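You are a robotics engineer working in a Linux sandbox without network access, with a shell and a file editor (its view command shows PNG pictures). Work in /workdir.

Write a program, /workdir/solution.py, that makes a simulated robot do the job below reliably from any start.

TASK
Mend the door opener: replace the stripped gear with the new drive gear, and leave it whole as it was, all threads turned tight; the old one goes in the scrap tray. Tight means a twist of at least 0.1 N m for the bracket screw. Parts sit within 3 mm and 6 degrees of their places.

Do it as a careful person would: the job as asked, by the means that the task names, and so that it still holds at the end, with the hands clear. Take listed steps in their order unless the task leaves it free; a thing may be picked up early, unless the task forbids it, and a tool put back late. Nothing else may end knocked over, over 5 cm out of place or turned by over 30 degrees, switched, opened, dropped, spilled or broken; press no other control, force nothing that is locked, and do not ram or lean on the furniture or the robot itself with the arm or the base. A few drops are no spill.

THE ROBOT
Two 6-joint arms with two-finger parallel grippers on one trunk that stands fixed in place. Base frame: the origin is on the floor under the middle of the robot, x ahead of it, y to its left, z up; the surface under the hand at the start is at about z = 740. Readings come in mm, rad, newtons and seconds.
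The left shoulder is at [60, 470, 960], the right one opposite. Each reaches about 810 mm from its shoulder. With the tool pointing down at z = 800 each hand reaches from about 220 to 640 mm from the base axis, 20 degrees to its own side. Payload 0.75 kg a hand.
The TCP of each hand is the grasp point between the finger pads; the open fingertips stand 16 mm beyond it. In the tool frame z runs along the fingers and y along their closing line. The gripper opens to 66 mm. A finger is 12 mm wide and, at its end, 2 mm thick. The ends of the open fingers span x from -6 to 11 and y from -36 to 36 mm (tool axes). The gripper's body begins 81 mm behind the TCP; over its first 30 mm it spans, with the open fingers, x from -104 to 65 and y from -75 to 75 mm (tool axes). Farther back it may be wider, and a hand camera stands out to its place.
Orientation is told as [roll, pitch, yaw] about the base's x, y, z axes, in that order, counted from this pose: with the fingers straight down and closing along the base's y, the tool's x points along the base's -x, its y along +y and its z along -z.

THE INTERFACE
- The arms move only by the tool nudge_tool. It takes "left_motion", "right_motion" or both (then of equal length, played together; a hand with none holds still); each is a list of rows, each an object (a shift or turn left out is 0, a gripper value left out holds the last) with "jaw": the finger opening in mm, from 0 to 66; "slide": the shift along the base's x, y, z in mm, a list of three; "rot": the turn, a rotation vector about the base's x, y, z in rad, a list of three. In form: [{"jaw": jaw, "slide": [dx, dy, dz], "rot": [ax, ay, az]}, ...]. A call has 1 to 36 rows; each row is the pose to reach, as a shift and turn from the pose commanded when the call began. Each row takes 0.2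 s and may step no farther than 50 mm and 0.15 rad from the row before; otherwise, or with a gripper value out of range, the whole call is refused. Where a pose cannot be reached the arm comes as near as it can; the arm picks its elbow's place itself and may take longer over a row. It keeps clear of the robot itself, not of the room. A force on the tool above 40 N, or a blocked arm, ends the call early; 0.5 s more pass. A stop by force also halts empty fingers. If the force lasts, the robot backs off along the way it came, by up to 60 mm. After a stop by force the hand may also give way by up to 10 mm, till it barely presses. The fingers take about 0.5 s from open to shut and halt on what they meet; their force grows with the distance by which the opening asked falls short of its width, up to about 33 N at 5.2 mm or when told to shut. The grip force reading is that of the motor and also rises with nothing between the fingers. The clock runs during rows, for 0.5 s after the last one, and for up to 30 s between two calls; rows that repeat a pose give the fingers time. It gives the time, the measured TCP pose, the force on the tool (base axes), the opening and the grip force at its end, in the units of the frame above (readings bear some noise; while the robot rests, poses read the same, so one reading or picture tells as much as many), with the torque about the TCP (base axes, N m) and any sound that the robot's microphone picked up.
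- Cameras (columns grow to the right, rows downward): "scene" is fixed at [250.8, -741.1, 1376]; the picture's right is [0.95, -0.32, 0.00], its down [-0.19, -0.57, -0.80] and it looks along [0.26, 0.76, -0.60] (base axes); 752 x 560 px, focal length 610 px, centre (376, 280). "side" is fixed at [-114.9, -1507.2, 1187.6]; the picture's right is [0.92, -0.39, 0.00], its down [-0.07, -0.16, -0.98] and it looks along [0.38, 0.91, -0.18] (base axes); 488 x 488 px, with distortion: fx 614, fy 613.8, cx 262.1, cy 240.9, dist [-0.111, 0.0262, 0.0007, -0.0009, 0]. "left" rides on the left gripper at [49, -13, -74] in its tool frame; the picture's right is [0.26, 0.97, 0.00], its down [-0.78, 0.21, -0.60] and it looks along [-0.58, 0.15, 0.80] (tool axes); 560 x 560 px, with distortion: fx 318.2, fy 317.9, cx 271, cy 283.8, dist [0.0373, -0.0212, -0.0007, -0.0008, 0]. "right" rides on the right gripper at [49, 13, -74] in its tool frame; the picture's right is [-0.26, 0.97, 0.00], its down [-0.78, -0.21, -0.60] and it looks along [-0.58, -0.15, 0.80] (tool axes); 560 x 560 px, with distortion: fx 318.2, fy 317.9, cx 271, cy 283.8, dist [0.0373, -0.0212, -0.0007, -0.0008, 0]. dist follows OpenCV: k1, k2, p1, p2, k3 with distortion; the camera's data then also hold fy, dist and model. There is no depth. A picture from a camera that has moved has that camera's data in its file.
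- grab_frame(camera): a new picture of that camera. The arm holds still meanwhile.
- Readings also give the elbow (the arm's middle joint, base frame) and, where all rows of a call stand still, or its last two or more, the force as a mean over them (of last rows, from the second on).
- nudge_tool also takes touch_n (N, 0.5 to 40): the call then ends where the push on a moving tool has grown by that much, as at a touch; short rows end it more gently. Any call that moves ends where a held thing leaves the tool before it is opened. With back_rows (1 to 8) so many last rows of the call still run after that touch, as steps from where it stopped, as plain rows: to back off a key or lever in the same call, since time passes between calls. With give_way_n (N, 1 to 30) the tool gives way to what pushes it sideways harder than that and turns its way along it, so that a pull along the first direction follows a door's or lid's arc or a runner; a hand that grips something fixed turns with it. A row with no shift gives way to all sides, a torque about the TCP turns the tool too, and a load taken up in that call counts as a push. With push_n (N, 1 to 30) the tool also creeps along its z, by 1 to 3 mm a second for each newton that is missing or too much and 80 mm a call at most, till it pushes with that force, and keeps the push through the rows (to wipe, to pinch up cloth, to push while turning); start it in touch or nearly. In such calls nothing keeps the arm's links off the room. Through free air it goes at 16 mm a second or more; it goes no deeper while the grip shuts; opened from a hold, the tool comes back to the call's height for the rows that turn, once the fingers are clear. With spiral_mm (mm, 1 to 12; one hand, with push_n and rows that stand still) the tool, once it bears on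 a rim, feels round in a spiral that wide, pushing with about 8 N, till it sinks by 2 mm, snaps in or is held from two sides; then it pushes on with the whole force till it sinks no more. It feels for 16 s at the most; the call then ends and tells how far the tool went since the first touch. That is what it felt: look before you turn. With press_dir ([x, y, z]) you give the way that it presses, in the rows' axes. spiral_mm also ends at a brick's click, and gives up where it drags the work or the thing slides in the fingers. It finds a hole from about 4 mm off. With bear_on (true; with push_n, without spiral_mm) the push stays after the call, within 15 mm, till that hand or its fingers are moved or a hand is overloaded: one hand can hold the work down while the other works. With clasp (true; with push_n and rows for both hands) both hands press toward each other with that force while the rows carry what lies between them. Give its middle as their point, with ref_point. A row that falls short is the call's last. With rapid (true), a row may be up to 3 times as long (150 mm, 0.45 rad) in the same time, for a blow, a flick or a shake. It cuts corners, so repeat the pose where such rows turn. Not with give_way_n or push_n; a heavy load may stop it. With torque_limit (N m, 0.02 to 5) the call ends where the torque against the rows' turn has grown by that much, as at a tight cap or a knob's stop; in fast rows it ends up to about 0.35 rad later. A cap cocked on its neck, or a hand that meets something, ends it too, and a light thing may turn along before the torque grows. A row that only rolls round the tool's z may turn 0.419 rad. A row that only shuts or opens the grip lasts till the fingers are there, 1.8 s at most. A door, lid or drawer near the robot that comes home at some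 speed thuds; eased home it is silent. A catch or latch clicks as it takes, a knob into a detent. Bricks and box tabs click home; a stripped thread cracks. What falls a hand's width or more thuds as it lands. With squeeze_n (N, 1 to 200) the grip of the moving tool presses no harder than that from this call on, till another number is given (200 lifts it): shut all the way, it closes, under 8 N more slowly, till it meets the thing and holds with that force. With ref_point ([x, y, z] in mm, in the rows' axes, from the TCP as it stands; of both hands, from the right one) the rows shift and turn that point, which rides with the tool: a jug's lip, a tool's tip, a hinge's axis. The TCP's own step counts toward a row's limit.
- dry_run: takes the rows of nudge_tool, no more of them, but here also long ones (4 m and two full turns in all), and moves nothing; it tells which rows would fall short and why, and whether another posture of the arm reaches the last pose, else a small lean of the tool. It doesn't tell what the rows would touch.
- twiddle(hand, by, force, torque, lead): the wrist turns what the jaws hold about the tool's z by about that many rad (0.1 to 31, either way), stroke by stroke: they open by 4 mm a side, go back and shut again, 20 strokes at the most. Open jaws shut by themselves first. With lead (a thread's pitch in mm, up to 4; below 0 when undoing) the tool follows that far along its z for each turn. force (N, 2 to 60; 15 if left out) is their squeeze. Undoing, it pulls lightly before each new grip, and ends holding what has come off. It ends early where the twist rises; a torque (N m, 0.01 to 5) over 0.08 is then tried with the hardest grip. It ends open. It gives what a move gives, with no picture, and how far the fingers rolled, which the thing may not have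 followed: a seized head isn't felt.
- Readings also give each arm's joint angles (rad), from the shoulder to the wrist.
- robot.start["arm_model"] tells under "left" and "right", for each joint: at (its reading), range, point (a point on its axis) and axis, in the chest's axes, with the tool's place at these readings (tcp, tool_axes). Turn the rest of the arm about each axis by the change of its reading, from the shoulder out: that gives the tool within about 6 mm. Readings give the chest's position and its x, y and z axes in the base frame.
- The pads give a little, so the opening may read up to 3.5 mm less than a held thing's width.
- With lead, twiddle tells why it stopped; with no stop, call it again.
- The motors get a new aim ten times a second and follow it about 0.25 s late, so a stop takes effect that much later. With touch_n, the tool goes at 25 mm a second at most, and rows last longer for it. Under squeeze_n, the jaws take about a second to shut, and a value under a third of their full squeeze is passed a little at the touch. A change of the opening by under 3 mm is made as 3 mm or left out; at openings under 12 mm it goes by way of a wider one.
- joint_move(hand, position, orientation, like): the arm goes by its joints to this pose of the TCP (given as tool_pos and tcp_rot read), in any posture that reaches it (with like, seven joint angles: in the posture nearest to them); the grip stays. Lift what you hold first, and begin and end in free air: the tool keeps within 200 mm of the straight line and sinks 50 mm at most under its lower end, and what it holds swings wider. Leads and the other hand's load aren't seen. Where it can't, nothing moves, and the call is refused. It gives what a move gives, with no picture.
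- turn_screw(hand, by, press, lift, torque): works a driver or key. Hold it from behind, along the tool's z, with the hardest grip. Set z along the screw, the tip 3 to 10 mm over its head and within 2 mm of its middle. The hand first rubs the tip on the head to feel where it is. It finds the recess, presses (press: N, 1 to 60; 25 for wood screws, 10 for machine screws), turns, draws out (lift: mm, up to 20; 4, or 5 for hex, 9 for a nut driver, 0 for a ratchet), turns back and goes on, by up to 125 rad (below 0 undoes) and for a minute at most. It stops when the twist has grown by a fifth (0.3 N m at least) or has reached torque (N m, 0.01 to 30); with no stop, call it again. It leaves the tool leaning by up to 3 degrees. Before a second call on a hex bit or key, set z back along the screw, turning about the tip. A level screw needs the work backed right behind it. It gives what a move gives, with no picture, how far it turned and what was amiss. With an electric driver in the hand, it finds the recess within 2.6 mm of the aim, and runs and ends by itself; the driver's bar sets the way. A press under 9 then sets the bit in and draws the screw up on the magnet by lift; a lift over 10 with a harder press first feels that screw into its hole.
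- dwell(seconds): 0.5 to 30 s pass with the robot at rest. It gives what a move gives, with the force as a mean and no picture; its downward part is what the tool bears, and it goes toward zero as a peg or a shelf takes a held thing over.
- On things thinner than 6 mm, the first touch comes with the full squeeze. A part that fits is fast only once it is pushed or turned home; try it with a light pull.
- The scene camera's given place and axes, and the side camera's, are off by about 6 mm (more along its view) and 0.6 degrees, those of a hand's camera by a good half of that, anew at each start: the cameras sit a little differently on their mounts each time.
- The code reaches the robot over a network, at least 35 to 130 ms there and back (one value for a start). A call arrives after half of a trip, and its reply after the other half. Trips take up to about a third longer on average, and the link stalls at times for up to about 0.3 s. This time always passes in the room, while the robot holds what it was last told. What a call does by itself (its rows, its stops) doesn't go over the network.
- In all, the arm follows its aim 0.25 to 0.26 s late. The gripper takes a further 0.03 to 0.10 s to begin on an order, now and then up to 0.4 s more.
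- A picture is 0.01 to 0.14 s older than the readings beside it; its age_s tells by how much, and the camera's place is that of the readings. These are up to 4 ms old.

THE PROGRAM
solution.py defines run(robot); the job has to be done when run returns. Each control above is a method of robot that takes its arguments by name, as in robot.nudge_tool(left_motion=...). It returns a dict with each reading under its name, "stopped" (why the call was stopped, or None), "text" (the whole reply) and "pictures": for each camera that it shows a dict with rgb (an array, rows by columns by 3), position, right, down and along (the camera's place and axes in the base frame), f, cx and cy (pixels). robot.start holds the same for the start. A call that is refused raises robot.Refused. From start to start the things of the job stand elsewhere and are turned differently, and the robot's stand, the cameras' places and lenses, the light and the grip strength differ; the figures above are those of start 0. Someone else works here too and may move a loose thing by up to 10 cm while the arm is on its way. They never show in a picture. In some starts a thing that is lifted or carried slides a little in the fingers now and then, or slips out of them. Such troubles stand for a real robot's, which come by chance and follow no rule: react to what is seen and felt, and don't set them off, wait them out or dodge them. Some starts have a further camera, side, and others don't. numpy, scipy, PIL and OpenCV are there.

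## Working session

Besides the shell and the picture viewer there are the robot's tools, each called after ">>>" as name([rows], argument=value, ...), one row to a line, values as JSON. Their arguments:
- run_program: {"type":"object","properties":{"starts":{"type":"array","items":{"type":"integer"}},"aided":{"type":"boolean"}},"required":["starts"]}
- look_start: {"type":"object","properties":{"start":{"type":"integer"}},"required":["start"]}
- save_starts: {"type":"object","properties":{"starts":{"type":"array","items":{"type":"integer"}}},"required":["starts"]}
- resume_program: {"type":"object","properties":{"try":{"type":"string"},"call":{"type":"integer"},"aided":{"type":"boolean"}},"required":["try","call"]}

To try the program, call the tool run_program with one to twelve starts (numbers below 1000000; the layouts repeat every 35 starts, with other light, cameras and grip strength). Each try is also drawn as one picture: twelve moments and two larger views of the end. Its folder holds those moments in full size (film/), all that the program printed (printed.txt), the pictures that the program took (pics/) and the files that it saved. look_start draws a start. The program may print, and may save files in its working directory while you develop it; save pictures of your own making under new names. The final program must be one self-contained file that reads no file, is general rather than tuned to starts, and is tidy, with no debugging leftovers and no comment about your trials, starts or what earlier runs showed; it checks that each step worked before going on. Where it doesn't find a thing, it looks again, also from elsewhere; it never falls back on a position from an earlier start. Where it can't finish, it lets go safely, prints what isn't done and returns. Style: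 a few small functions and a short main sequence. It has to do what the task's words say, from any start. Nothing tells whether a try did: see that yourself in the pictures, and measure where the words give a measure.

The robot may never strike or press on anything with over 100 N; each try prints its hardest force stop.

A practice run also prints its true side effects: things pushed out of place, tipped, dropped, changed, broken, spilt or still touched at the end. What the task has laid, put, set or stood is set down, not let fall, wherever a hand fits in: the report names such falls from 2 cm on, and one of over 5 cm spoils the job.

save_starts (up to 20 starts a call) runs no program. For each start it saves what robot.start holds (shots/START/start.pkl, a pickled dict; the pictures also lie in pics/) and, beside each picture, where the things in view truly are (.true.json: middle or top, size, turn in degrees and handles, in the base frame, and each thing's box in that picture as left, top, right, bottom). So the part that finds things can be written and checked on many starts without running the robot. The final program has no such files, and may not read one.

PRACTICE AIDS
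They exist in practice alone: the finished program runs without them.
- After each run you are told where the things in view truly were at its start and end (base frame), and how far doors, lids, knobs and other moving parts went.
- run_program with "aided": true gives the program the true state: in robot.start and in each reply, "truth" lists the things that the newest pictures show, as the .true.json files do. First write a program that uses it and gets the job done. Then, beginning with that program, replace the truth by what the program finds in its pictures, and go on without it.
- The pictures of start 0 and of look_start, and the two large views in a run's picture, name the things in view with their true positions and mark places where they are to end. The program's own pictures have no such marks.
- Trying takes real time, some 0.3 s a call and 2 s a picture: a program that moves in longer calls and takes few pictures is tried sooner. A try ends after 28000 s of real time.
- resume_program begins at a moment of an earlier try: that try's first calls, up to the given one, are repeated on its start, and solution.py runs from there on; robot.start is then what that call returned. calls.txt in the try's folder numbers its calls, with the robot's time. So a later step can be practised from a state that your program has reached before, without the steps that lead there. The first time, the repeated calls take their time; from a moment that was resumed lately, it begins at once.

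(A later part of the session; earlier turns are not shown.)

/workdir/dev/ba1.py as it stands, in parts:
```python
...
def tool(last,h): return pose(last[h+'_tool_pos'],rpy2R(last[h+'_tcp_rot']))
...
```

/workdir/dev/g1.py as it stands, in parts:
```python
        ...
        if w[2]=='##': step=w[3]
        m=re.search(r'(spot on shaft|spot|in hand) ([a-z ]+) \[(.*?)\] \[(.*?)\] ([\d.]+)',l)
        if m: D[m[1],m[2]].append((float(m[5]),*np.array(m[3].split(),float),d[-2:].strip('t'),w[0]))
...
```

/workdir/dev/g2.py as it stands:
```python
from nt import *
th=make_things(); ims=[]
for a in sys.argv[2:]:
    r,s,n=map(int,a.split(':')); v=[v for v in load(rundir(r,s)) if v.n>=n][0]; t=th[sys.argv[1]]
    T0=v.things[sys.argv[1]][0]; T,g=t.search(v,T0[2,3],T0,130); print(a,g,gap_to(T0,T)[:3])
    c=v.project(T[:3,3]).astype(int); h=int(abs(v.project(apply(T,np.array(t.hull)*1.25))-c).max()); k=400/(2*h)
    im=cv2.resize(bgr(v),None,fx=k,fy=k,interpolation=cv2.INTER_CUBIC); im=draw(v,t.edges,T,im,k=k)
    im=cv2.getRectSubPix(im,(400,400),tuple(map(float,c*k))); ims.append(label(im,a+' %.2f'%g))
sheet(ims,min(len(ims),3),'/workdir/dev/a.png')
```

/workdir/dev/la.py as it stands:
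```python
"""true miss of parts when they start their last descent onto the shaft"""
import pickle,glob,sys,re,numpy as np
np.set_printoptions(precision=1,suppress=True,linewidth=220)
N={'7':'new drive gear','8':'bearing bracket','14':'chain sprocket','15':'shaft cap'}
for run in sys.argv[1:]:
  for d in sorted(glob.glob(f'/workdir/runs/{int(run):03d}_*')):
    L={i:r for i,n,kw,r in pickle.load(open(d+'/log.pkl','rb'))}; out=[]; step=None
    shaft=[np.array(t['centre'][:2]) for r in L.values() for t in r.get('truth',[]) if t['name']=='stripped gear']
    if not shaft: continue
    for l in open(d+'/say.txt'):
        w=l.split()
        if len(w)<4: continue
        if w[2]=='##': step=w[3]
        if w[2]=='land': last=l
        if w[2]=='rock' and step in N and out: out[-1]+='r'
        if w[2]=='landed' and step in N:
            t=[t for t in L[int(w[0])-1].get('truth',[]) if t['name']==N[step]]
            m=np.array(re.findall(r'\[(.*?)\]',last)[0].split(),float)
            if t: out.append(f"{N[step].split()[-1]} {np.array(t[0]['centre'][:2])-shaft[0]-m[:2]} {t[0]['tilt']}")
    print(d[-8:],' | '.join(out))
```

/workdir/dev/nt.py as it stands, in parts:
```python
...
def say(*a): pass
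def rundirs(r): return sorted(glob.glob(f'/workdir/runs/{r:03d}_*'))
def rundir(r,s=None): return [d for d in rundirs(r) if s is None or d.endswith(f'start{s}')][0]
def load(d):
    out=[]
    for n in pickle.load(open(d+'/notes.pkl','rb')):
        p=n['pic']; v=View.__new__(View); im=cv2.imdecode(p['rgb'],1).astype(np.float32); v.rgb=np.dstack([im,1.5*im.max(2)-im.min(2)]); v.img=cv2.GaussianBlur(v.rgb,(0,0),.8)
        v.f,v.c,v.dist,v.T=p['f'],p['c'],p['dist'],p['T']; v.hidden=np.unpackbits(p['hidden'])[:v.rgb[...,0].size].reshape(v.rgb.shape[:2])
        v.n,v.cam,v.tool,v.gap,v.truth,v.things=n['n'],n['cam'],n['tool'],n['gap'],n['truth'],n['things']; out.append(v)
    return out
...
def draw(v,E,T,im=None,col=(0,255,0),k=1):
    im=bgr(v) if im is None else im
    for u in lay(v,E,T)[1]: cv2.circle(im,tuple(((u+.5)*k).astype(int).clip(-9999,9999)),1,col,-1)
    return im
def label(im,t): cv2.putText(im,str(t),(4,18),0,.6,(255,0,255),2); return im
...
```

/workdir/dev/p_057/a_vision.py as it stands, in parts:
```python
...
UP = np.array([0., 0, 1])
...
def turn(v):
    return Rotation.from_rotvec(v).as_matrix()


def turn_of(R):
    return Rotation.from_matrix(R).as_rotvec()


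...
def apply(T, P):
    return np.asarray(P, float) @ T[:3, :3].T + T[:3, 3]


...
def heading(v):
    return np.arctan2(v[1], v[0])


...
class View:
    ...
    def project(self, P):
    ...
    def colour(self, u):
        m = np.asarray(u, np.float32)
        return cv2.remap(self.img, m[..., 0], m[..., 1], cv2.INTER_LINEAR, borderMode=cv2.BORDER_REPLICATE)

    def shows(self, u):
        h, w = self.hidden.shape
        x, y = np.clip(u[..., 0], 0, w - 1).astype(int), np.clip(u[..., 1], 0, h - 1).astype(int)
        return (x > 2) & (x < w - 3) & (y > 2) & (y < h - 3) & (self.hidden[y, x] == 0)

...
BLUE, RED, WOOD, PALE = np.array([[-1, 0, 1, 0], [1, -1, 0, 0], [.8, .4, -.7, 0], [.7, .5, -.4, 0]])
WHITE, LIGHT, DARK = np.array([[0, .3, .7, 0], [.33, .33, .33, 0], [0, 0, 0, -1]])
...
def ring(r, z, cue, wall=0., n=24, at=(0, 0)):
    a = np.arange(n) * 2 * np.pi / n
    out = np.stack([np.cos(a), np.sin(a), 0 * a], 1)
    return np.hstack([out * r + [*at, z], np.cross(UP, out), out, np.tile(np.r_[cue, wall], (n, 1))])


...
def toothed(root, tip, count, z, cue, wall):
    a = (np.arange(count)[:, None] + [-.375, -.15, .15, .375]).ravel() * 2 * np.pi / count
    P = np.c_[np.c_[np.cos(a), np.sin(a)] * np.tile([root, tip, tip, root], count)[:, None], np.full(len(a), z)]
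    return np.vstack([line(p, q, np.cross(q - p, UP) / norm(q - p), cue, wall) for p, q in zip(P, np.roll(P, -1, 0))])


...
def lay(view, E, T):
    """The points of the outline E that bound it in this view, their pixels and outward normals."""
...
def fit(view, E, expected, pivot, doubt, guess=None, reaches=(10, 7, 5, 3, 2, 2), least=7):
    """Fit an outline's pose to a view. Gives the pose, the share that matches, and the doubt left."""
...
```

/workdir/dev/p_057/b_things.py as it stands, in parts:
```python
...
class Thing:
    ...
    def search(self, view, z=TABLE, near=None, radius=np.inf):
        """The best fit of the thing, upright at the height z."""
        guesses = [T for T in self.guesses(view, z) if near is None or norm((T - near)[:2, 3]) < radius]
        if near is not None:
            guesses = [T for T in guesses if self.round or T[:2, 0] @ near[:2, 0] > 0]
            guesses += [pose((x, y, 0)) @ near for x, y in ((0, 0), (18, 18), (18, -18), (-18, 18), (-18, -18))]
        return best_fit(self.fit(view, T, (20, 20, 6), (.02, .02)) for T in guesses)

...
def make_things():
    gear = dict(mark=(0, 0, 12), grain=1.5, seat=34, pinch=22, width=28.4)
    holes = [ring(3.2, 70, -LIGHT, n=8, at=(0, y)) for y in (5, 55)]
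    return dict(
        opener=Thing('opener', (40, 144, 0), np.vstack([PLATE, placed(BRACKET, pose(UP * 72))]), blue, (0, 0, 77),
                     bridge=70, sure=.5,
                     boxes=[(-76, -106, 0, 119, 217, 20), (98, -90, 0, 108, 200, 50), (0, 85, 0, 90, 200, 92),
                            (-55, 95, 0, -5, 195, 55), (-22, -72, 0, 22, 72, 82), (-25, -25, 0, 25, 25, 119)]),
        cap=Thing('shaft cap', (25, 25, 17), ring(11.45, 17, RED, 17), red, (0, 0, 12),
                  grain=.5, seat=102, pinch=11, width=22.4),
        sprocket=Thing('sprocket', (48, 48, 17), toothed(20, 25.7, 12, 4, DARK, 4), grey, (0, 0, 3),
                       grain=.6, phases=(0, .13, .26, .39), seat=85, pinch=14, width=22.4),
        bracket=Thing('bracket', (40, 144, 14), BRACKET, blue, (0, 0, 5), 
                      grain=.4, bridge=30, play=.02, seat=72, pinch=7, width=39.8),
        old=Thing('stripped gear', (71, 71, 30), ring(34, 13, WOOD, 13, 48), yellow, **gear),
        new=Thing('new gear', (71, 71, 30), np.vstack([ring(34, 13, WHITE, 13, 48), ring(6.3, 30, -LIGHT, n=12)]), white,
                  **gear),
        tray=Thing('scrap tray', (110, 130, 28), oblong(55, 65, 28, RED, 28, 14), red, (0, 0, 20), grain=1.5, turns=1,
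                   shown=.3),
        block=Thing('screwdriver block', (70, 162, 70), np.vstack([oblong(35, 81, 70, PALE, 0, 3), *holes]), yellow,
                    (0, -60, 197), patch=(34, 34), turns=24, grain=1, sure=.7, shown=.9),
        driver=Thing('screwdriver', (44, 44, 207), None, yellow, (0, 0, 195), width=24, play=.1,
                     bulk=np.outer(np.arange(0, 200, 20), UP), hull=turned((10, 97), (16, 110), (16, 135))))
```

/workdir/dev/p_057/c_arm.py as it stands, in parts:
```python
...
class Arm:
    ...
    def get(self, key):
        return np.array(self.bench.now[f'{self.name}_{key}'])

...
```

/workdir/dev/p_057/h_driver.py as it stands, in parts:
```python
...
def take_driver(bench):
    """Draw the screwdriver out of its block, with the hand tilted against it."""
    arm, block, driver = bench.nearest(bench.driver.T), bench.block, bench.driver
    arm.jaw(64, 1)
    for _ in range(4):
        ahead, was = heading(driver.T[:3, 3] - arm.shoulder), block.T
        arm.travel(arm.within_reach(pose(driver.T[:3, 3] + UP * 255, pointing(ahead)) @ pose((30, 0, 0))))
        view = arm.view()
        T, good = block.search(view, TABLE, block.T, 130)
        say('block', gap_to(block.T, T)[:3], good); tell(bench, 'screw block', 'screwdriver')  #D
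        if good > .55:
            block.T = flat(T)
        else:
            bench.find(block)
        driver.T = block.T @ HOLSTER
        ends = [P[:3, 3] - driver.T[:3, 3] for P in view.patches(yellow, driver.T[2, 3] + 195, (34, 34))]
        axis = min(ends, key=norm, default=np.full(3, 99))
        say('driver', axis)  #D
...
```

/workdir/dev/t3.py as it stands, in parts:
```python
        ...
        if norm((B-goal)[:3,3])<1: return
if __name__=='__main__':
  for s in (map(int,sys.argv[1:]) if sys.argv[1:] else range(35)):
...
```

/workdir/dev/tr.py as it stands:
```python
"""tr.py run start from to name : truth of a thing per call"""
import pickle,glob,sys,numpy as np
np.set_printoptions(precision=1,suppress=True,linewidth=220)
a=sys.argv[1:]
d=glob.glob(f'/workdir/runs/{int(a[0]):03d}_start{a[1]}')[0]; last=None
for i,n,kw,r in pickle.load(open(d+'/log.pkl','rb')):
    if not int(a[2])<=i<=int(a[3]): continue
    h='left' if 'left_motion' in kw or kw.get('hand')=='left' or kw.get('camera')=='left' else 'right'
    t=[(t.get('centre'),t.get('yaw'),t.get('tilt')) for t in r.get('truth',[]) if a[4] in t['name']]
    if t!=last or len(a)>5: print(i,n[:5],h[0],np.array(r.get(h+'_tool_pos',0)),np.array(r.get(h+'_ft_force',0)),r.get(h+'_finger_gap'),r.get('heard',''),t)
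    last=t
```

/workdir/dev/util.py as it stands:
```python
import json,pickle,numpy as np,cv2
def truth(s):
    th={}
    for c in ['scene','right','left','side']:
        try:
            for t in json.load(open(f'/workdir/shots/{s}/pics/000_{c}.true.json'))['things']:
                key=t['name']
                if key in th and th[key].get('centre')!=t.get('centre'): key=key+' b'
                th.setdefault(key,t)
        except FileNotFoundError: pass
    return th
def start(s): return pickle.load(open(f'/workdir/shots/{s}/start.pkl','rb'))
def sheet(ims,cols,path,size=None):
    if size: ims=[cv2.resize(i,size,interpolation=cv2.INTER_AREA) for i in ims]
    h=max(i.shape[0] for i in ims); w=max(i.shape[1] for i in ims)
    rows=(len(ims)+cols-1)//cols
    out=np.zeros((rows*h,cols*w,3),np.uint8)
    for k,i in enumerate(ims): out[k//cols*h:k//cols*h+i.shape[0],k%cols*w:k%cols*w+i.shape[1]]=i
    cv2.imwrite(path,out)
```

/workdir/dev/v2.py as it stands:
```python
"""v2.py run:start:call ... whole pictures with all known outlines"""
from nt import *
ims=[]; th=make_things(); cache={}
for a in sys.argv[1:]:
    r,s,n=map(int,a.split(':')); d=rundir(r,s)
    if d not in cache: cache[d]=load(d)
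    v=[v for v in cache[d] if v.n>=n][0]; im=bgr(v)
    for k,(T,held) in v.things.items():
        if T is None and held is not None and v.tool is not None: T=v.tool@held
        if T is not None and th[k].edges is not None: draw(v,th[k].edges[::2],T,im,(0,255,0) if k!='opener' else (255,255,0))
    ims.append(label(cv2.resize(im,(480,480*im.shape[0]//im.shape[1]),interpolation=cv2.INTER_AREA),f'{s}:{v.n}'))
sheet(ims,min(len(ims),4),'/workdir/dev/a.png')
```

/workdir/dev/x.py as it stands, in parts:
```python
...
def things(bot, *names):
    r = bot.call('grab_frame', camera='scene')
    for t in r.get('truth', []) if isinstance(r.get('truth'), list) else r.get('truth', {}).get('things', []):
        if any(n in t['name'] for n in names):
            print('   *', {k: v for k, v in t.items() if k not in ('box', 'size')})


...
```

View /workdir/dev/a.png

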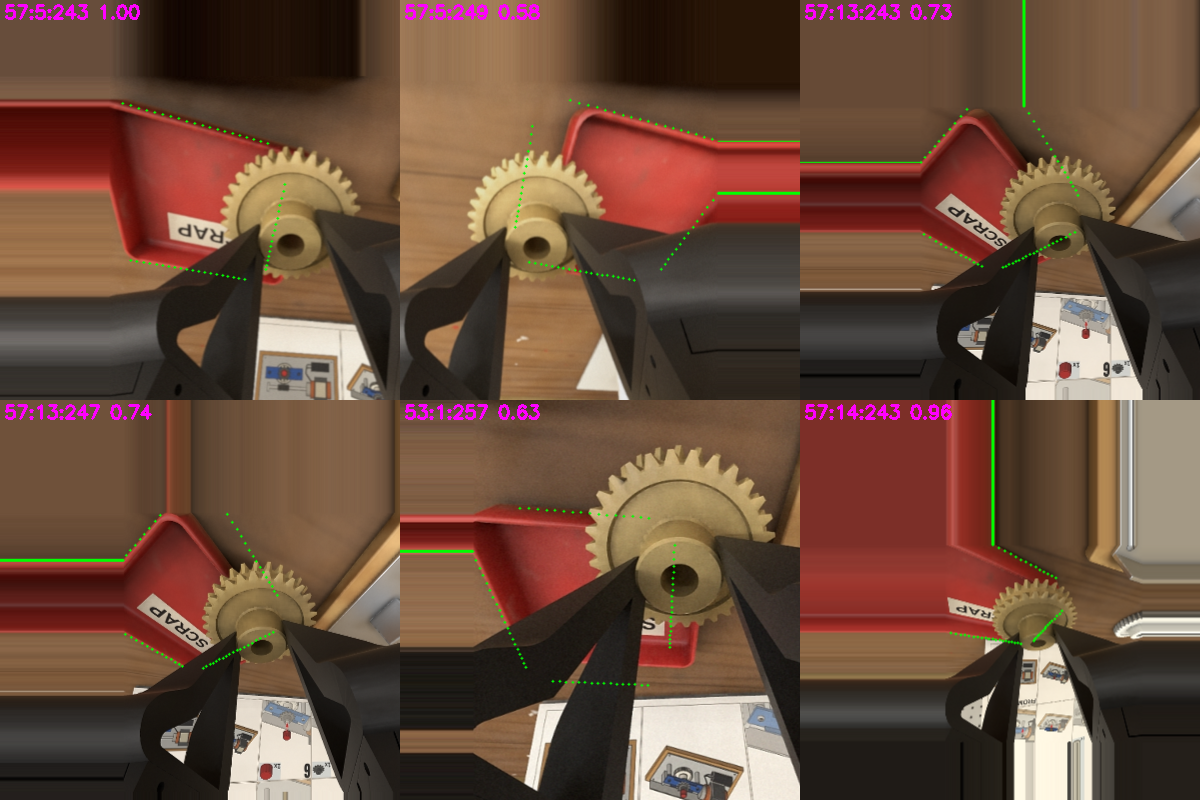

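```bash
cd /workdir/dev; for s in 14 2; do echo == $s; sed -n '/## 6/,/## 7/p' /workdir/runs/057_start$s/say.txt | grep "ease\|rock\|pinched\|pressed" | cut -c1-130; done; python3 tr.py 57 2 277 287 "stripped" all | cut -c1-150;  python3 tr.py 57 2 277 287 "scrap tray"  | cut -c1-190
cat > g4.py <<'EOF'
"""jumps of loose things that the hand did not cause"""
import pickle,glob,sys,numpy as np
for run in sys.argv[1:]:
  for d in sorted(glob.glob(f'/workdir/runs/{int(run):03d}_*')):
    last={}; out=[]
    for i,n,kw,r in pickle.load(open(d+'/log.pkl','rb')):
        if 'left_tool_pos' not in r: continue
        for t in r.get('truth',[]):
            if t.get('centre') is None or t['name']=='bracket screw': continue
            c=np.array(t['centre']); k=t['name']
            if k in last and np.linalg.norm(c-last[k][0])>12 and abs(c[2]-last[k][0][2])<2 and c[2]<790+70*('driver' in k) and min(r['left_finger_gap'],r['right_finger_gap'])>=0:
                if min(np.linalg.norm(np.array(r[h+'_tool_pos'])-c) for h in('left','right'))>50: out.append(f"{i} {k} {(c-last[k][0]).round()} {t['yaw']-last[k][1]:.0f}")
            last[k]=c,t['yaw']
    if out: print(d[-11:],out)
EOF
python3 g4.py 50 51 52 53 57
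```

```text
== 14
 224   433 pinched stripped gear [0.59 0.99 0.94] 28.6 [ 0.8 -0.1  5.8]
 225   435    ease [ -0.48   0.59 -98.06] [ 6.6  9.8 -7.2]
 226   437    ease [ -0.39   0.51 -93.95] [ 8.2 12.7 -9.6]
 227   439    ease [ -0.52   0.45 -89.35] [10.3 14.6 -7.2]
 228   441    ease [ -0.27   0.49 -80.26] [ 9.  12.2 -3.7]
 229   443    ease [ -0.53   0.57 -76.86] [ 7.9 12.  -9.1]
 230   447     rock [ -0.19   0.61 -58.88] [-5.5 -6.7 -1. ]
 231   449    ease [ -0.45   0.86 -51.37] [ 5.6  7.7 -5.9]
 232   451    ease [ -0.2    0.83 -42.58] [ 8.4 11.8 -2.8]
 233   453    ease [ -0.2    0.54 -37.9 ] [ 5.   6.6 -6.3]
 234   455    ease [ -0.53   0.55 -32.29] [ 6.4  8.4 -6.1]
 235   457    ease [ -0.81   0.05 -26.6 ] [ 4.5  7.1 -3.3]
 236   459    ease [ -1.38  -1.07 -21.73] [ 4.8  6.6 -2.9]
 237   461    ease [ -1.51  -1.23 -18.23] [ 1.3  2.3 -3.9]
 238   465     rock [-0.34 -1.48 -4.7 ] [-3.6 -5.  -2.7]
 239   466    ease [-0.88 -1.82 -4.94] [ -7.6 -10.6  -1. ]
 240   470     rock [ -1.34  -2.26 -10.84] [-5.3 -7.2 -1.2]
 241   472    ease [-0.59 -0.71 -2.82] [-0.3  0.1 -2.6]
 249   485    ease [-0.73 -1.35 21.05] [-5.8 -3.6  2. ]
 250   487    ease [-1.38 -1.03  4.27] [-9.4 -6.6  2.3]
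 254   490 pressed [1.98 1.22 3.22] [-8.5 -5.3  8.8]
== 2
 259   450 pinched stripped gear [-0.16  1.45  0.9 ] 28.5 [-1.2 -3.   7.5]
 260   452    ease [ -0.45   0.28 -98.09] [10.3 14.4 -7.6]
 261   454    ease [ -0.39   0.23 -91.32] [ 7.5 10.2 -5.5]
 262   456    ease [ -0.32   0.31 -84.02] [12.3 15.7 -4. ]
 263   458    ease [ -0.32  -0.   -76.48] [13.7 18.4 -5.2]
 264   460    ease [ -0.57   0.24 -73.12] [ 6.5  8.7 -8.3]
 265   464     rock [ -0.41   0.86 -53.9 ] [-6.1 -9.2 -0.1]
 266   466    ease [ -0.49   0.39 -45.2 ] [ 1.9  2.6 -6.2]
 267   468    ease [ -0.73   0.19 -40.74] [ 4.8  6.4 -7.3]
 268   469    ease [ -0.37   0.43 -35.86] [ 4.   4.4 -4. ]
 269   471    ease [ -0.49   0.25 -33.08] [ 6.6  8.3 -5.6]
 270   475     rock [ -0.59  -0.47 -13.33] [-6.7 -7.8 -0.9]
 271   477    ease [-1.8  -1.09 -4.57] [ -8.1 -10.9  -1.6]
 272   479    ease [-2.81 -1.16 -2.98] [ 0.2 -0.8 -4.6]
 280   492    ease [-1.95 -0.37 15.21] [-9.6 -4.9  2. ]
 281   494    ease [0.55 1.08 3.27] [-6.8 -3.7  5.5]
 284   496 pressed [2.97 2.2  2.56] [-7.  -4.5 10.4]
277 grab_ r 0 0 None  [([625.0, -147.0, 787.0], -114.0, 1)]
278 nudge r [ 625.8 -147.5  803. ] [-4.  -1.8 -0.6] 28.5  [([627.0, -147.0, 789.0], -113.0, 1)]
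279 nudge r [ 627.4 -146.3  804.2] [ 4.7  2.3 -1.7] 28.5  [([629.0, -145.0, 790.0], -113.0, 1)]
280 nudge r [ 626.  -146.6  785.8] [-9.6 -4.9  2. ] 28.5  [([627.0, -146.0, 771.0], -114.0, 1)]
281 nudge r [ 628.5 -145.   773.8] [-6.8 -3.7  5.5] 28.5  [([630.0, -144.0, 759.0], -114.0, 1)]
282 nudge r [ 629.4 -144.6  773.4] [-5.1 -3.   6. ] 28.5  [([631.0, -144.0, 759.0], -114.0, 0)]
283 nudge r [ 630.4 -144.   773.3] [0.7 0.5 6.6] 28.5  [([632.0, -143.0, 759.0], -114.0, 0)]
284 nudge r [ 630.9 -143.8  773. ] [-7.  -4.5 10.4] 28.5  [([632.0, -143.0, 759.0], -114.0, 0)]
285 nudge r [ 630.9 -142.8  773.3] [1.  0.2 0.4] 48.5  [([637.0, -151.0, 759.0], -112.0, 0)]
286 nudge r [ 629.8 -143.7  807.8] [ 1.4  1.5 -3.8] 48.5  [([636.0, -151.0, 759.0], -112.0, 0)]
287 grab_ r 0 0 None  [([636.0, -151.0, 759.0], -112.0, 0)]
277 grab_ r 0 0 None  [(None, 11.0, None), ([627.0, -147.0, 754.0], -79.0, 0)]
050_start11 ['506 chain sprocket [47. 48.  0.] 5']
/053_start7 ['855 shaft cap [-46. -76.   0.] 26']
/057_start4 ['690 chain sprocket [70. 48.  0.] 3']
```

```bash
cd /workdir/dev; cat > g5.py <<'EOF'
"""collect views with known truth for part fits"""
from nt import *
import re
NAME=dict(cap='shaft cap',sprocket='chain sprocket',bracket='bearing bracket',old='stripped gear',new='new drive gear',tray='scrap tray',block='screw block')
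TXT={'shaft cap':'cap','sprocket':'sprocket','bracket':'bracket','stripped gear':'old','new gear':'new','scrap tray':'tray'}
HALF=dict(cap=8.5,sprocket=8.5,bracket=6,old=15,new=15,tray=14,block=35)
def cases(runs,keys):
    for r in runs:
        for d in rundirs(r):
            V={v.n:v for v in load(d)}; shaft=[np.array(t['centre'][:2]) for v in V.values() for t in v.truth or [] if t['name']=='stripped gear'][0]
            for l in open(d+'/say.txt'):
                m=re.search(r'(spot on shaft|spot|in hand) ([a-z ]+) \[',l)
                if m and TXT[m[2]] in keys:
                    k=TXT[m[2]]; v=V[int(l.split()[0])]; t=[t for t in v.truth if t['name']==NAME[k]]
                    if not t or t[0]['tilt']>8: continue
                    O=v.things['opener'][0]; p=apply(O,np.r_[t[0]['centre'][:2]-shaft,t[0]['centre'][2]-740-HALF[k]])
                    T0=v.things[k][0] if m[1]!='in hand' else v.tool@v.things[k][1]
                    if norm(T0[:3,3]-p)<25: yield m[1],k,v,T0,p,f"{r}:{d.split('start')[-1]}:{v.n}"
def dofit(kind,t,v,T0):
    if kind=='spot on shaft': return t.fit(v,T0,(2,2,3),(.01,.01),(5,3,2,2))
    if kind=='spot': return t.search(v,T0[2,3],T0,130)
    return t.fit(v,T0,(3,.7,3),(.01,.07),axes=turn(UP*heading(np.cross(v.tool[:3,1],UP))),height=t.pinch)
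def report(C,t,label):
    print(label)
    for kind in ('spot','spot on shaft','in hand'):
        R=[(g,*(turn(-UP*heading(np.cross(v.tool[:3,1],UP)))@(T[:3,3]-p)),n) for kd,k,v,T0,p,n in C if kd==kind for T,g in [dofit(kind,t,v,T0)]]
        if not R: continue
        a=np.array([r[:4] for r in R]); print('   %-13s'%kind,len(a),'good',np.percentile(a[:,0],[0,10,50]),'mean',a[:,1:].mean(0),'sd',a[:,1:].std(0),min(R)[-1])
if __name__=='__main__':
    C=list(cases([53,57],['sprocket'])); t=make_things()['sprocket']; base=t.edges
    for lab,E in [('now',base),('light.3',toothed(20,25.7,12,4,DARK+.4*LIGHT,4)),('light.3 w2',toothed(20,25.7,12,4,DARK+.4*LIGHT,2)),('bore',np.vstack([base,ring(6.3,17,-LIGHT,n=24)]))]:
        t.edges=E; report(C,t,lab)
EOF
time python3 g5.py
```

```text
bash:  8237 Killed                     python3 g5.py

real	0m46.806s
user	0m38.221s
sys	0m5.619s
```

```bash
cd /workdir/dev; free -g | head -2; nproc; python3 - <<'EOF'
s=open('nt.py').read()
s=s.replace("def load(d):\n    out=[]\n    for n in pickle.load(open(d+'/notes.pkl','rb')):\n","def load(d,only=None):\n    out=[]\n    for n in pickle.load(open(d+'/notes.pkl','rb')):\n        if only is not None and n['n'] not in only: continue\n")
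open('nt.py','w').write(s)
s=open('g5.py').read()
s=s.replace("V={v.n:v for v in load(d)}; shaft=[np.array(t['centre'][:2]) for v in V.values() for t in v.truth or [] if t['name']=='stripped gear'][0]",
"V={v.n:v for v in load(d,{int(l.split()[0]) for l in open(d+'/say.txt') for m in [re.search(r'(spot on shaft|spot|in hand) ([a-z ]+) \\[',l)] if m and TXT[m[2]] in keys})}; shaft=np.array([t for t in truth(int(d.split('start')[-1])%35) if t['name']=='stripped gear'][0]['centre'][:2])")
open('g5.py','w').write(s)
for f in ('g2.py','v2.py'):
    s=open(f).read(); s=s.replace("load(rundir(r,s))","load(rundir(r,s),range(n,n+12))").replace("if d not in cache: cache[d]=load(d)","cache[d]=load(d,range(n,n+12))"); open(f,'w').write(s)
EOF
cat util.py | head -20; time python3 g5.py
```

```text
               total        used        free      shared  buff/cache   available
Mem:               3           0           3           0           0           3
2
import json,pickle,numpy as np,cv2
def truth(s):
    th={}
    for c in ['scene','right','left','side']:
        try:
            for t in json.load(open(f'/workdir/shots/{s}/pics/000_{c}.true.json'))['things']:
                key=t['name']
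                if key in th and th[key].get('centre')!=t.get('centre'): key=key+' b'
                th.setdefault(key,t)
        except FileNotFoundError: pass
    return th
def start(s): return pickle.load(open(f'/workdir/shots/{s}/start.pkl','rb'))
def sheet(ims,cols,path,size=None):
    if size: ims=[cv2.resize(i,size,interpolation=cv2.INTER_AREA) for i in ims]
    h=max(i.shape[0] for i in ims); w=max(i.shape[1] for i in ims)
    rows=(len(ims)+cols-1)//cols
    out=np.zeros((rows*h,cols*w,3),np.uint8)
    for k,i in enumerate(ims): out[k//cols*h:k//cols*h+i.shape[0],k%cols*w:k%cols*w+i.shape[1]]=i
    cv2.imwrite(path,out)Traceback (most recent call last):
  File "/workdir/dev/g5.py", line 30, in <module>
    C=list(cases([53,57],['sprocket'])); t=make_things()['sprocket']; base=t.edges
  File "/workdir/dev/g5.py", line 10, in cases
    V={v.n:v for v in load(d,{int(l.split()[0]) for l in open(d+'/say.txt') for m in [re.search(r'(spot on shaft|spot|in hand) ([a-z ]+) \[',l)] if m and TXT[m[2]] in keys})}; shaft=np.array([t for t in truth(int(d.split('start')[-1])%35) if t['name']=='stripped gear'][0]['centre'][:2])
                                                                                                                                                                                                                                                  ~^^^^^^^^
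TypeError: string indices must be integers, not 'str'

real	0m1.057s
user	0m0.936s
sys	0m0.149s
```

```bash
cd /workdir/dev; sed -i "s/\[t for t in truth(int(d.split('start')\[-1\])%35) if t\['name'\]=='stripped gear'\]\[0\]\['centre'\]/truth(int(d.split('start')[-1])%35)['shaft cap']['centre']/" g5.py; time python3 g5.py
```

```text
now
   spot          56 good [0.51 0.58 0.81] mean [-1.97  0.28  1.94] sd [1.48 1.17 1.93] 57:8:360
   spot on shaft 33 good [0.66 0.72 0.83] mean [-0.46  0.19  0.69] sd [0.3  0.51 0.43] 53:10:64
   in hand       30 good [0.29 0.83 0.87] mean [-1.16  0.1   0.19] sd [1.56 1.19 0.62] 53:10:79
light.3
   spot          56 good [0.22 0.67 0.94] mean [-1.54  0.24  1.16] sd [1.83 1.15 3.06] 53:7:701
   spot on shaft 33 good [0.74 0.8  0.87] mean [-0.36  0.19  0.59] sd [0.31 0.5  0.42] 57:10:50
   in hand       30 good [0.24 0.69 0.84] mean [-1.11  0.1   0.34] sd [1.52 1.19 0.64] 53:10:79
light.3 w2
   spot          56 good [0.17 0.63 0.96] mean [-2.02  0.26  1.93] sd [1.87 1.22 3.2 ] 53:7:701
   spot on shaft 33 good [0.8  0.84 0.9 ] mean [-0.8   0.16  1.21] sd [0.36 0.58 0.38] 57:10:50
   in hand       30 good [0.26 0.72 0.87] mean [-1.48  0.08  0.16] sd [1.49 1.22 0.65] 53:10:79
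bore
   spot          56 good [0.61 0.64 0.84] mean [-1.96  0.24  2.03] sd [1.44 1.18 1.69] 57:8:360
   spot on shaft 33 good [0.54 0.58 0.68] mean [-0.46  0.19  0.7 ] sd [0.31 0.51 0.43] 53:10:64
   in hand       30 good [0.26 0.77 0.84] mean [-1.17  0.11  0.3 ] sd [1.53 1.18 0.57] 53:10:79
real	1m17.533s
user	1m17.830s
sys	0m2.824s
```

```bash
cd /workdir/dev; python3 la.py 57 | cut -c1-200; cat > g6.py <<'EOF'
from g5 import *
C=[c for c in cases([57],['new']) if c[0]=='in hand']; t=make_things()['new']; ims=[]
for kd,k,v,T0,p,n in C[:8]:
    T,g=dofit(kd,t,v,T0); Rz=turn(-UP*heading(np.cross(v.tool[:3,1],UP))); print(n,'%.2f'%g,'prior',Rz@(T0[:3,3]-p),'fit',Rz@(T[:3,3]-p),np.degrees(Rz@turn_of(T[:3,:3]@T0[:3,:3].T)))
    c=v.project(apply(T,UP*14)).astype(int); h=135; k=300/(2*h)
    im=cv2.resize(bgr(v),None,fx=k,fy=k,interpolation=cv2.INTER_CUBIC); im=draw(v,t.edges,T,im,k=k,col=(0,0,255))
    ims.append(label(cv2.getRectSubPix(im,(300,300),tuple(map(float,c*k))),n+' %.2f'%g))
sheet(ims,4,'/workdir/dev/a.png')
EOF
python3 g6.py
```

```text
_start10 gear [-1.8  0.8] 1 | bracket [0.  0.4] 1 | sprocket [-0.1 -0.5] 1 | cap [-0.2 -1. ] 1r
_start12 gear [0.2 0.4] 2 | bracket [ 0. -1.] 3 | sprocket [1.1 0.1] 2rr | cap [ 0.9 -0.8] 2r
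_start13 gear [ 0.2 -1.4] 2rr | bracket [-0.1 -0.9] 2rr | sprocket [ 0.6 -0.8] 1rr | cap [ 1.1 -0.7] 1rr
_start14 gear [-2.9  0.9] 2 | bracket [-0.  -0.3] 1
_start15 gear [ 1.  -1.2] 2 | bracket [ 0.5 -0.9] 3rr | sprocket [ 1.  -1.4] 2rrr | cap [ 0.8 -1.8] 2r
_start16 
7_start2 gear [ 2.2 -2.2] 1rrrr | bracket [ 0.5 -0. ] 1r | sprocket [ 0.  -0.1] 1 | cap [ 0.2 -0. ] 1
7_start4 gear [-0.1 -0.1] 3r | bracket [ 0.2 -1. ] 2r | sprocket [ 1.  -0.1] 1r | cap [ 0.7 -1.1] 2r
7_start5 gear [-0.1  0.4] 2 | bracket [0.  2.5] 1 | sprocket [-0.2  0. ] 0 | cap [0.3 0.1] 2
7_start6 gear [ 0.2 -2.2] 1rr | bracket [ 0.4 -0.9] 2rr | sprocket [ 0.3 -0.6] 1rrr | cap [-0.7 -0.2] 1r
7_start8 
7_start9 gear [-0.3 -2.4] 2rrr | bracket [1.2 0. ] 1r | sprocket [1.1 0.6] 1r | cap [1.1 1. ] 2r
57:10:280 0.55 prior [1.52 1.65 0.65] fit [1.21 1.58 0.44] [-0.01 -0.58 -0.  ]
57:12:274 0.57 prior [-0.64  0.21  1.69] fit [ 0.99  0.09 -0.13] [ 0.   -1.23 -0.  ]
57:13:272 0.48 prior [-1.4   0.39  2.57] fit [-0.83  0.38  1.71] [ 0.01 -0.93  0.  ]
57:14:279 0.34 prior [ 1.92  1.24 -3.57] fit [ 2.6   1.24 -3.33] [-0.   -0.07  0.  ]
57:15:299 0.55 prior [-1.05 -1.03  2.46] fit [-0.52 -1.16  1.63] [-0.02 -0.05 -0.  ]
57:2:309 0.52 prior [-3.47  0.45  3.08] fit [-2.42  0.22  3.13] [-0.04 -1.26 -0.  ]
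57:4:282 0.55 prior [-1.5  -0.61  1.44] fit [ 0.08 -0.73  0.25] [-0.02 -0.73  0.  ]
57:5:329 0.49 prior [-1.07 -0.42  1.92] fit [ 0.54 -0.5   1.19] [ 0.   -1.55 -0.01]
```

View /workdir/dev/a.png

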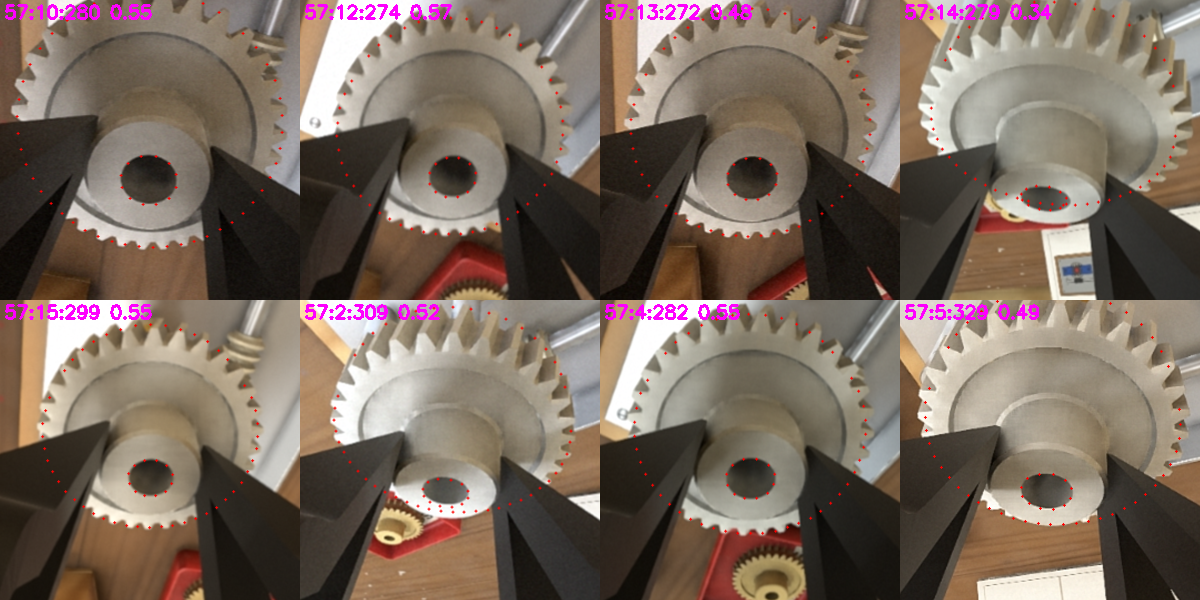

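```bash
cd /workdir/dev; cat > g7.py <<'EOF'
from g5 import *
C=[c for c in cases([57],['new'])]; t=make_things()['new']
for kind in ('in hand','spot','spot on shaft'):
  for kd,k,v,T0,p,n in [c for c in C if c[0]==kind][:6]:
    T,g=dofit(kd,t,v,T0); r=np.arange(20,31,.25); a=np.linspace(0,2*np.pi,72)
    P=np.stack([np.outer(np.cos(a),r),np.outer(np.sin(a),r),np.full((72,len(r)),13)],-1); u=v.project(apply(T,P)); c=v.colour(u)[...,:3].mean(-1); ok=v.shows(u).all(1)
    c=c[ok]; a=a[ok]; d=c-np.median(c,1)[:,None]; m=r[np.argmin(d[:,4:-4],1)+4]; dep=d.min(1)
    A=np.c_[np.ones(len(a)),np.cos(a),np.sin(a)]; w=np.ones(len(a))
    for _ in range(8): x=np.linalg.lstsq(A*w[:,None],m*w,rcond=None)[0]; w=1/(1+((A@x-m)/.5)**2)
    prof=np.median([np.interp(np.arange(-2,2.1,.5)+(A@x)[i],r,d[i]) for i in range(len(a))],0)
    print(kind,n,x,prof.round())
EOF
python3 g7.py
```

```text
in hand 57:10:280 [26.94 -0.07 -0.01] [  0.  -0.  -3. -17. -32. -11.  12.  19.  20.]
in hand 57:12:274 [27.42 -0.75  0.47] [  2.   0.  -4. -11. -21. -13.  14.  25.  29.]
in hand 57:13:272 [27.29 -0.2   0.05] [  2.   0.  -2. -12. -28.  -8.  16.  24.  25.]
in hand 57:14:279 [26.85 -1.16 -1.14] [ 1. -0. -2. -4. -5. -0.  1.  0.  1.]
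in hand 57:15:299 [26.9  -0.35  0.15] [ -0.  -1.  -3.  -7. -10.  -3.  13.  21.  27.]
in hand 57:2:309 [23.8  -2.87 -0.08] [-1. -2. -3. -5. -5. -4. -3. -3.  2.]
spot 57:10:267 [26.91  0.38 -0.3 ] [ -6. -11. -18. -33. -57. -30.   5.  14.  17.]
spot 57:12:258 [26.94  0.45  0.1 ] [ -2.  -5. -10. -22. -31. -21.  -3.   8.  17.]
spot 57:13:260 [27.04  0.49 -0.14] [ -6. -10. -13. -32. -52. -32.   0.   9.  13.]
spot 57:14:261 [23.64  1.01  2.58] [-14. -11. -13.  -9.  -5.  -2.  -2.  -2.   0.]
spot 57:15:286 [26.75 -0.26 -0.5 ] [-10. -16. -24. -36. -42. -33. -11.   9.  18.]
spot 57:2:292 [26.86  0.36  0.04] [ -1.  -4. -11. -19. -31. -15.   2.   8.  11.]
spot on shaft 57:10:299 [27.48 -1.51 -0.85] [ -3.  -7. -14. -28. -40. -25.  -1.  13.  19.]
spot on shaft 57:12:290 [27.44 -1.66 -0.95] [ -2.  -5. -11. -21. -26. -18.  -3.  12.  18.]
spot on shaft 57:13:295 [27.48 -2.02 -0.94] [ -3.  -6. -14. -30. -43. -27.  -2.  12.  18.]
spot on shaft 57:14:308 [27.31 -0.36  0.61] [ -1.  -5. -17. -32. -37. -30.  -7.  10.  20.]
spot on shaft 57:15:317 [27.33 -1.63 -1.18] [ -7. -11. -18. -23. -28. -22.  -6.   8.  16.]
spot on shaft 57:2:335 [27.44 -0.4   0.31] [ -2.  -7. -13. -25. -32. -20.   2.  16.  19.]
```

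```bash
cd /workdir/dev; cat > g8.py <<'EOF'
from g5 import *
C=list(cases([53,57],['new'])); t=make_things()['new']; base=t.edges
rim=ring(34,13,WHITE,13,48); bore=ring(6.3,30,-LIGHT,n=12)
for lab,E,gr in [('now',base,1.5),('step',np.vstack([rim,bore,ring(27.4,13,-LIGHT,n=32)]),1.5),('step fine',np.vstack([bore,ring(27.4,13,-LIGHT,n=32)]),.6),('all 1.',np.vstack([ring(34,13,WHITE,13,24),bore,ring(27.4,13,-LIGHT,n=32)]),1.)]:
    t.edges,t.grain=E,gr; report(C,t,lab)
EOF
python3 g8.py; sed -i "s/\['new'\]/['old']/; s/()\['new'\]/()['old']/" g7.py; python3 g7.py
```

```text
now
   spot          18 good [0.72 0.81 0.86] mean [-1.54 -0.89  0.95] sd [2.72 2.05 2.03] 57:14:261
   spot on shaft 14 good [0.47 0.54 0.6 ] mean [ 1.03  0.32 -0.58] sd [0.78 0.72 0.73] 57:9:310
   in hand       16 good [0.34 0.45 0.55] mean [-1.22  0.1   1.53] sd [2.32 0.71 1.68] 57:14:279
step
   spot          18 good [0.75 0.76 0.84] mean [-2.68 -1.09  2.32] sd [2.26 2.05 1.67] 53:11:290
   spot on shaft 14 good [0.48 0.49 0.59] mean [ 0.23 -0.01  0.65] sd [1.15 0.72 1.1 ] 57:10:299
   in hand       16 good [0.43 0.56 0.63] mean [-2.37  0.05  2.52] sd [1.81 0.73 1.25] 57:14:279
step fine
   spot          18 good [0.65 0.7  0.99] mean [-2.71 -0.74  3.32] sd [2.48 2.04 1.59] 57:14:261
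   spot on shaft 14 good [0.6  0.75 0.77] mean [-1.74 -0.2   4.61] sd [0.43 0.36 0.58] 57:14:308
   in hand       16 good [0.56 0.74 0.97] mean [-1.97  0.1   2.09] sd [1.88 0.71 1.2 ] 57:14:279
all 1.
   spot          18 good [0.77 0.79 0.85] mean [-3.09 -0.87  3.77] sd [2.44 2.07 1.53] 57:14:261
   spot on shaft 14 good [0.46 0.46 0.56] mean [-1.44 -0.31  2.77] sd [0.47 0.32 1.32] 57:5:350
   in hand       16 good [0.3  0.6  0.75] mean [-2.13  0.09  2.4 ] sd [2.19 0.67 1.44] 57:14:279
in hand 57:10:256 [26.3  -0.51 -0.06] [-3. -3. -4. -5. -6.  1. 12. 18. 20.]
in hand 57:12:244 [27.27  0.79  0.29] [ -3.  -5.  -7. -10. -18.  -3.   9.  12.  12.]
in hand 57:13:249 [27.3   1.12  0.08] [ -1.  -4.  -8. -12. -16.  -3.  13.  15.  17.]
in hand 57:14:247 [26.95 -0.46  0.46] [ -1.  -2.  -4.  -6. -10.  -5.   8.  12.  12.]
in hand 57:15:274 [23.74 -2.78  0.41] [ -3.  -6.  -9. -10.  -9.  -7.  -6.  -3.  -1.]
in hand 57:2:277 [26.65  0.01  0.4 ] [-1. -2. -3. -4. -5. -1.  7. 13. 18.]
spot 57:10:263 [27.76 -1.87  0.27] [  0.  -1.  -8. -17. -29. -16.   3.  16.  19.]
spot 57:12:251 [27.54 -0.92  0.57] [ -2.  -5. -13. -25. -33. -24.  -2.   9.  12.]
spot 57:13:255 [27.96 -1.28  0.13] [ -0.  -3. -15. -28. -39. -26.   2.  13.  14.]
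spot 57:14:257 [27.88 -2.37  0.35] [ -1.  -5.  -8. -12. -17. -21.  -3.   3.   6.]
spot 57:15:281 [27.66 -1.56  0.18] [ -3.  -7. -13. -24. -34. -21.  -1.  10.  11.]
spot 57:2:287 [28.05 -2.4   1.63] [ -1.  -3.  -4.  -6. -16. -16.  -3.   1.   3.]
spot on shaft 57:10:233 [27.42 -0.36 -0.36] [ -6. -10. -18. -33. -42. -31.  -2.  13.  17.]
spot on shaft 57:12:224 [27.4  -0.31 -0.11] [ -4.  -6. -11. -21. -29. -18.  -0.  13.  16.]
spot on shaft 57:13:222 [27.42 -0.15 -0.31] [ -4.  -8. -14. -26. -37. -20.   1.  12.  17.]
spot on shaft 57:14:220 [27.39 -0.26 -0.14] [ -5. -10. -17. -26. -35. -25.  -1.   8.  11.]
spot on shaft 57:15:250 [27.36 -0.21 -0.07] [ -6.  -9. -16. -27. -33. -24.  -2.   8.  12.]
spot on shaft 57:2:256 [27.36 -0.25 -0.27] [ -4. -11. -18. -30. -40. -28.   0.  13.  16.]
```

```bash
cd /workdir/dev; cat > g9.py <<'EOF'
from g5 import *
def cal(C,name,r0,z0,cue,n=32,wall=0):
    out=[]
    for kd,k,v,T0,p,nm in C:
        def sc(r,z):
            E=ring(r,z,cue,wall,n=n); _,u,nn=lay(v,E,T0); s=(v.colour((u-1.5*nn)[None])-v.colour((u+1.5*nn)[None]))[0]@np.array(cue)
            return (np.clip(s,-10,40)*v.shows(u)).mean()
        R,Z=np.arange(r0-2,r0+2,.1),np.arange(z0-4,z0+5,.25); S=np.array([[sc(r,z) for z in Z] for r in R]); i,j=np.unravel_index(S.argmax(),S.shape); out.append((R[i],Z[j],S.max()))
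    out=np.array(out); print(name,np.median(out,0),out.std(0))
C=[c for c in cases([57],['new','old']) if c[0]=='spot on shaft']
for k in ('new','old'):
    D=[c for c in C if c[1]==k]
    cal(D,k+' step',27.8,14,-LIGHT); cal(D,k+' hub',14,30,LIGHT); cal(D,k+' bore',6.3,30,-LIGHT,16)
EOF
python3 g9.py; python3 g2.py new 57:10:299 57:14:308 57:10:267 >/dev/null; python3 v2.py 57:10:299 57:14:308
```

```text
new step [28.3  13.38 34.48] [0.24 1.69 3.61]
new hub [14.95 28.12 16.73] [0.34 1.28 3.43]
new bore [ 7.25 30.38 20.88] [0.2  0.87 2.65]
old step [28.2  13.5  35.08] [0.09 0.32 2.28]
old hub [15.05 28.   18.88] [0.29 1.23 4.1 ]
old bore [ 7.15 31.25 12.92] [0.36 1.73 2.6 ]
```

View /workdir/dev/a.png

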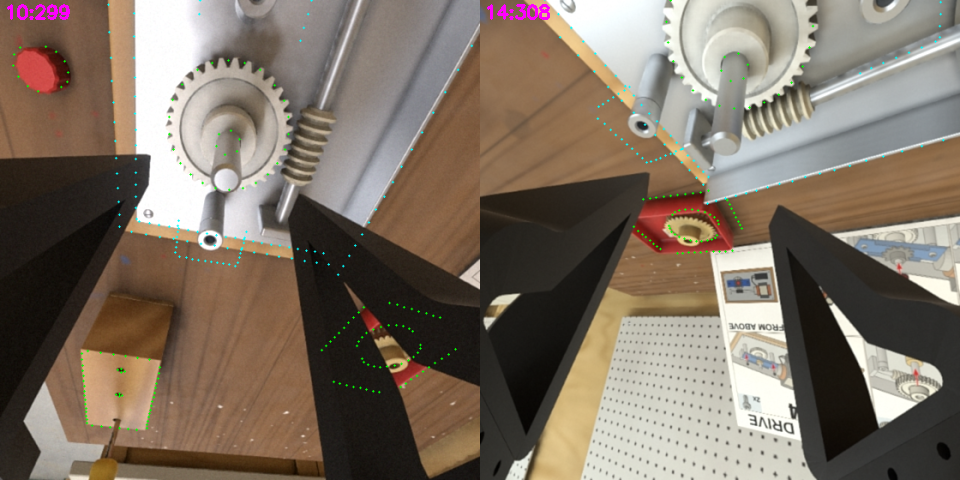

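```bash
cd /workdir/dev; cat > g8.py <<'EOF'
from g5 import *
for k,cue in (('new',WHITE),('old',WOOD)):
  C=list(cases([53,57],[k])); t=make_things()[k]; base=t.edges
  step=ring(28.2,13.5,-LIGHT,n=32); bore=lambda r,z=30:ring(r,z,-LIGHT,n=12)
  for lab,E,gr in [('now',base,1.5),('step 6.3',np.vstack([bore(6.3),step]),.6),('step 6.6',np.vstack([bore(6.6),step]),.6),('all',np.vstack([ring(35,13,cue,13,24),bore(6.5),step]),1.2)][k=='new':]:
    t.edges,t.grain=E,gr; report(C,t,k+' '+lab)
EOF
python3 g8.py
```

```text
new step 6.3
   spot          18 good [0.85 0.87 1.  ] mean [-1.03 -0.48 -0.45] sd [2.65 1.98 1.69] 57:2:292
   spot on shaft 14 good [0.7  0.75 0.77] mean [-0.29  0.01  0.14] sd [0.29 0.27 0.35] 57:14:308
   in hand       16 good [0.82 0.83 0.99] mean [-0.75  0.21  0.4 ] sd [1.78 0.69 0.73] 53:11:282
new step 6.6
   spot          18 good [0.85 0.87 1.  ] mean [-1.09 -0.48 -0.36] sd [2.62 1.98 1.74] 57:2:292
   spot on shaft 14 good [0.73 0.76 0.79] mean [-0.29  0.02  0.17] sd [0.31 0.27 0.39] 57:14:308
   in hand       16 good [0.79 0.84 0.97] mean [-0.95  0.2   0.53] sd [1.8  0.69 0.77] 53:7:320
new all
   spot          18 good [0.76 0.8  0.91] mean [-1.59 -0.72  0.19] sd [2.59 1.99 1.7 ] 53:11:290
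   spot on shaft 14 good [0.54 0.55 0.63] mean [-0.69 -0.18  1.29] sd [0.26 0.29 0.57] 57:10:299
   in hand       16 good [0.58 0.66 0.77] mean [-1.65  0.09  1.26] sd [1.78 0.7  0.93] 53:7:320
old now
   spot          16 good [0.75 0.81 0.89] mean [ 1.98 -0.28 -1.14] sd [2.33 0.98 1.51] 57:2:287
   spot on shaft 14 good [0.62 0.69 0.82] mean [ 0.17  0.09 -0.13] sd [0.21 0.23 0.37] 57:9:235
   in hand       16 good [0.47 0.48 0.61] mean [-0.68  0.03  1.73] sd [2.17 0.84 1.15] 53:7:290
old step 6.3
   spot          16 good [0.1 0.2 1. ] mean [-1.79 -1.52  0.51] sd [9.15 6.77 1.45] 53:7:297
   spot on shaft 14 good [0.73 0.75 0.77] mean [-0.03  0.29  0.13] sd [0.17 0.15 0.2 ] 53:1:241
   in hand       16 good [0.85 0.87 0.92] mean [0.49 0.09 0.21] sd [1.98 0.76 0.96] 57:13:249
old step 6.6
   spot          16 good [0.18 0.21 1.  ] mean [-1.28  0.79  0.43] sd [9.82 2.65 1.27] 57:2:287
   spot on shaft 14 good [0.79 0.79 0.82] mean [-0.03  0.29  0.14] sd [0.17 0.15 0.23] 53:1:241
   in hand       16 good [0.84 0.85 0.91] mean [0.27 0.11 0.26] sd [2.03 0.78 1.01] 53:7:290
old all
   spot          16 good [0.71 0.74 0.82] mean [-0.47  0.49  0.91] sd [2.02 0.67 1.  ] 57:2:287
   spot on shaft 14 good [0.59 0.64 0.7 ] mean [-0.46  0.41  0.78] sd [0.18 0.2  0.44] 53:1:241
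   in hand       16 good [0.67 0.73 0.86] mean [-0.36  0.16  0.84] sd [2.17 0.81 0.96] 57:14:247
```

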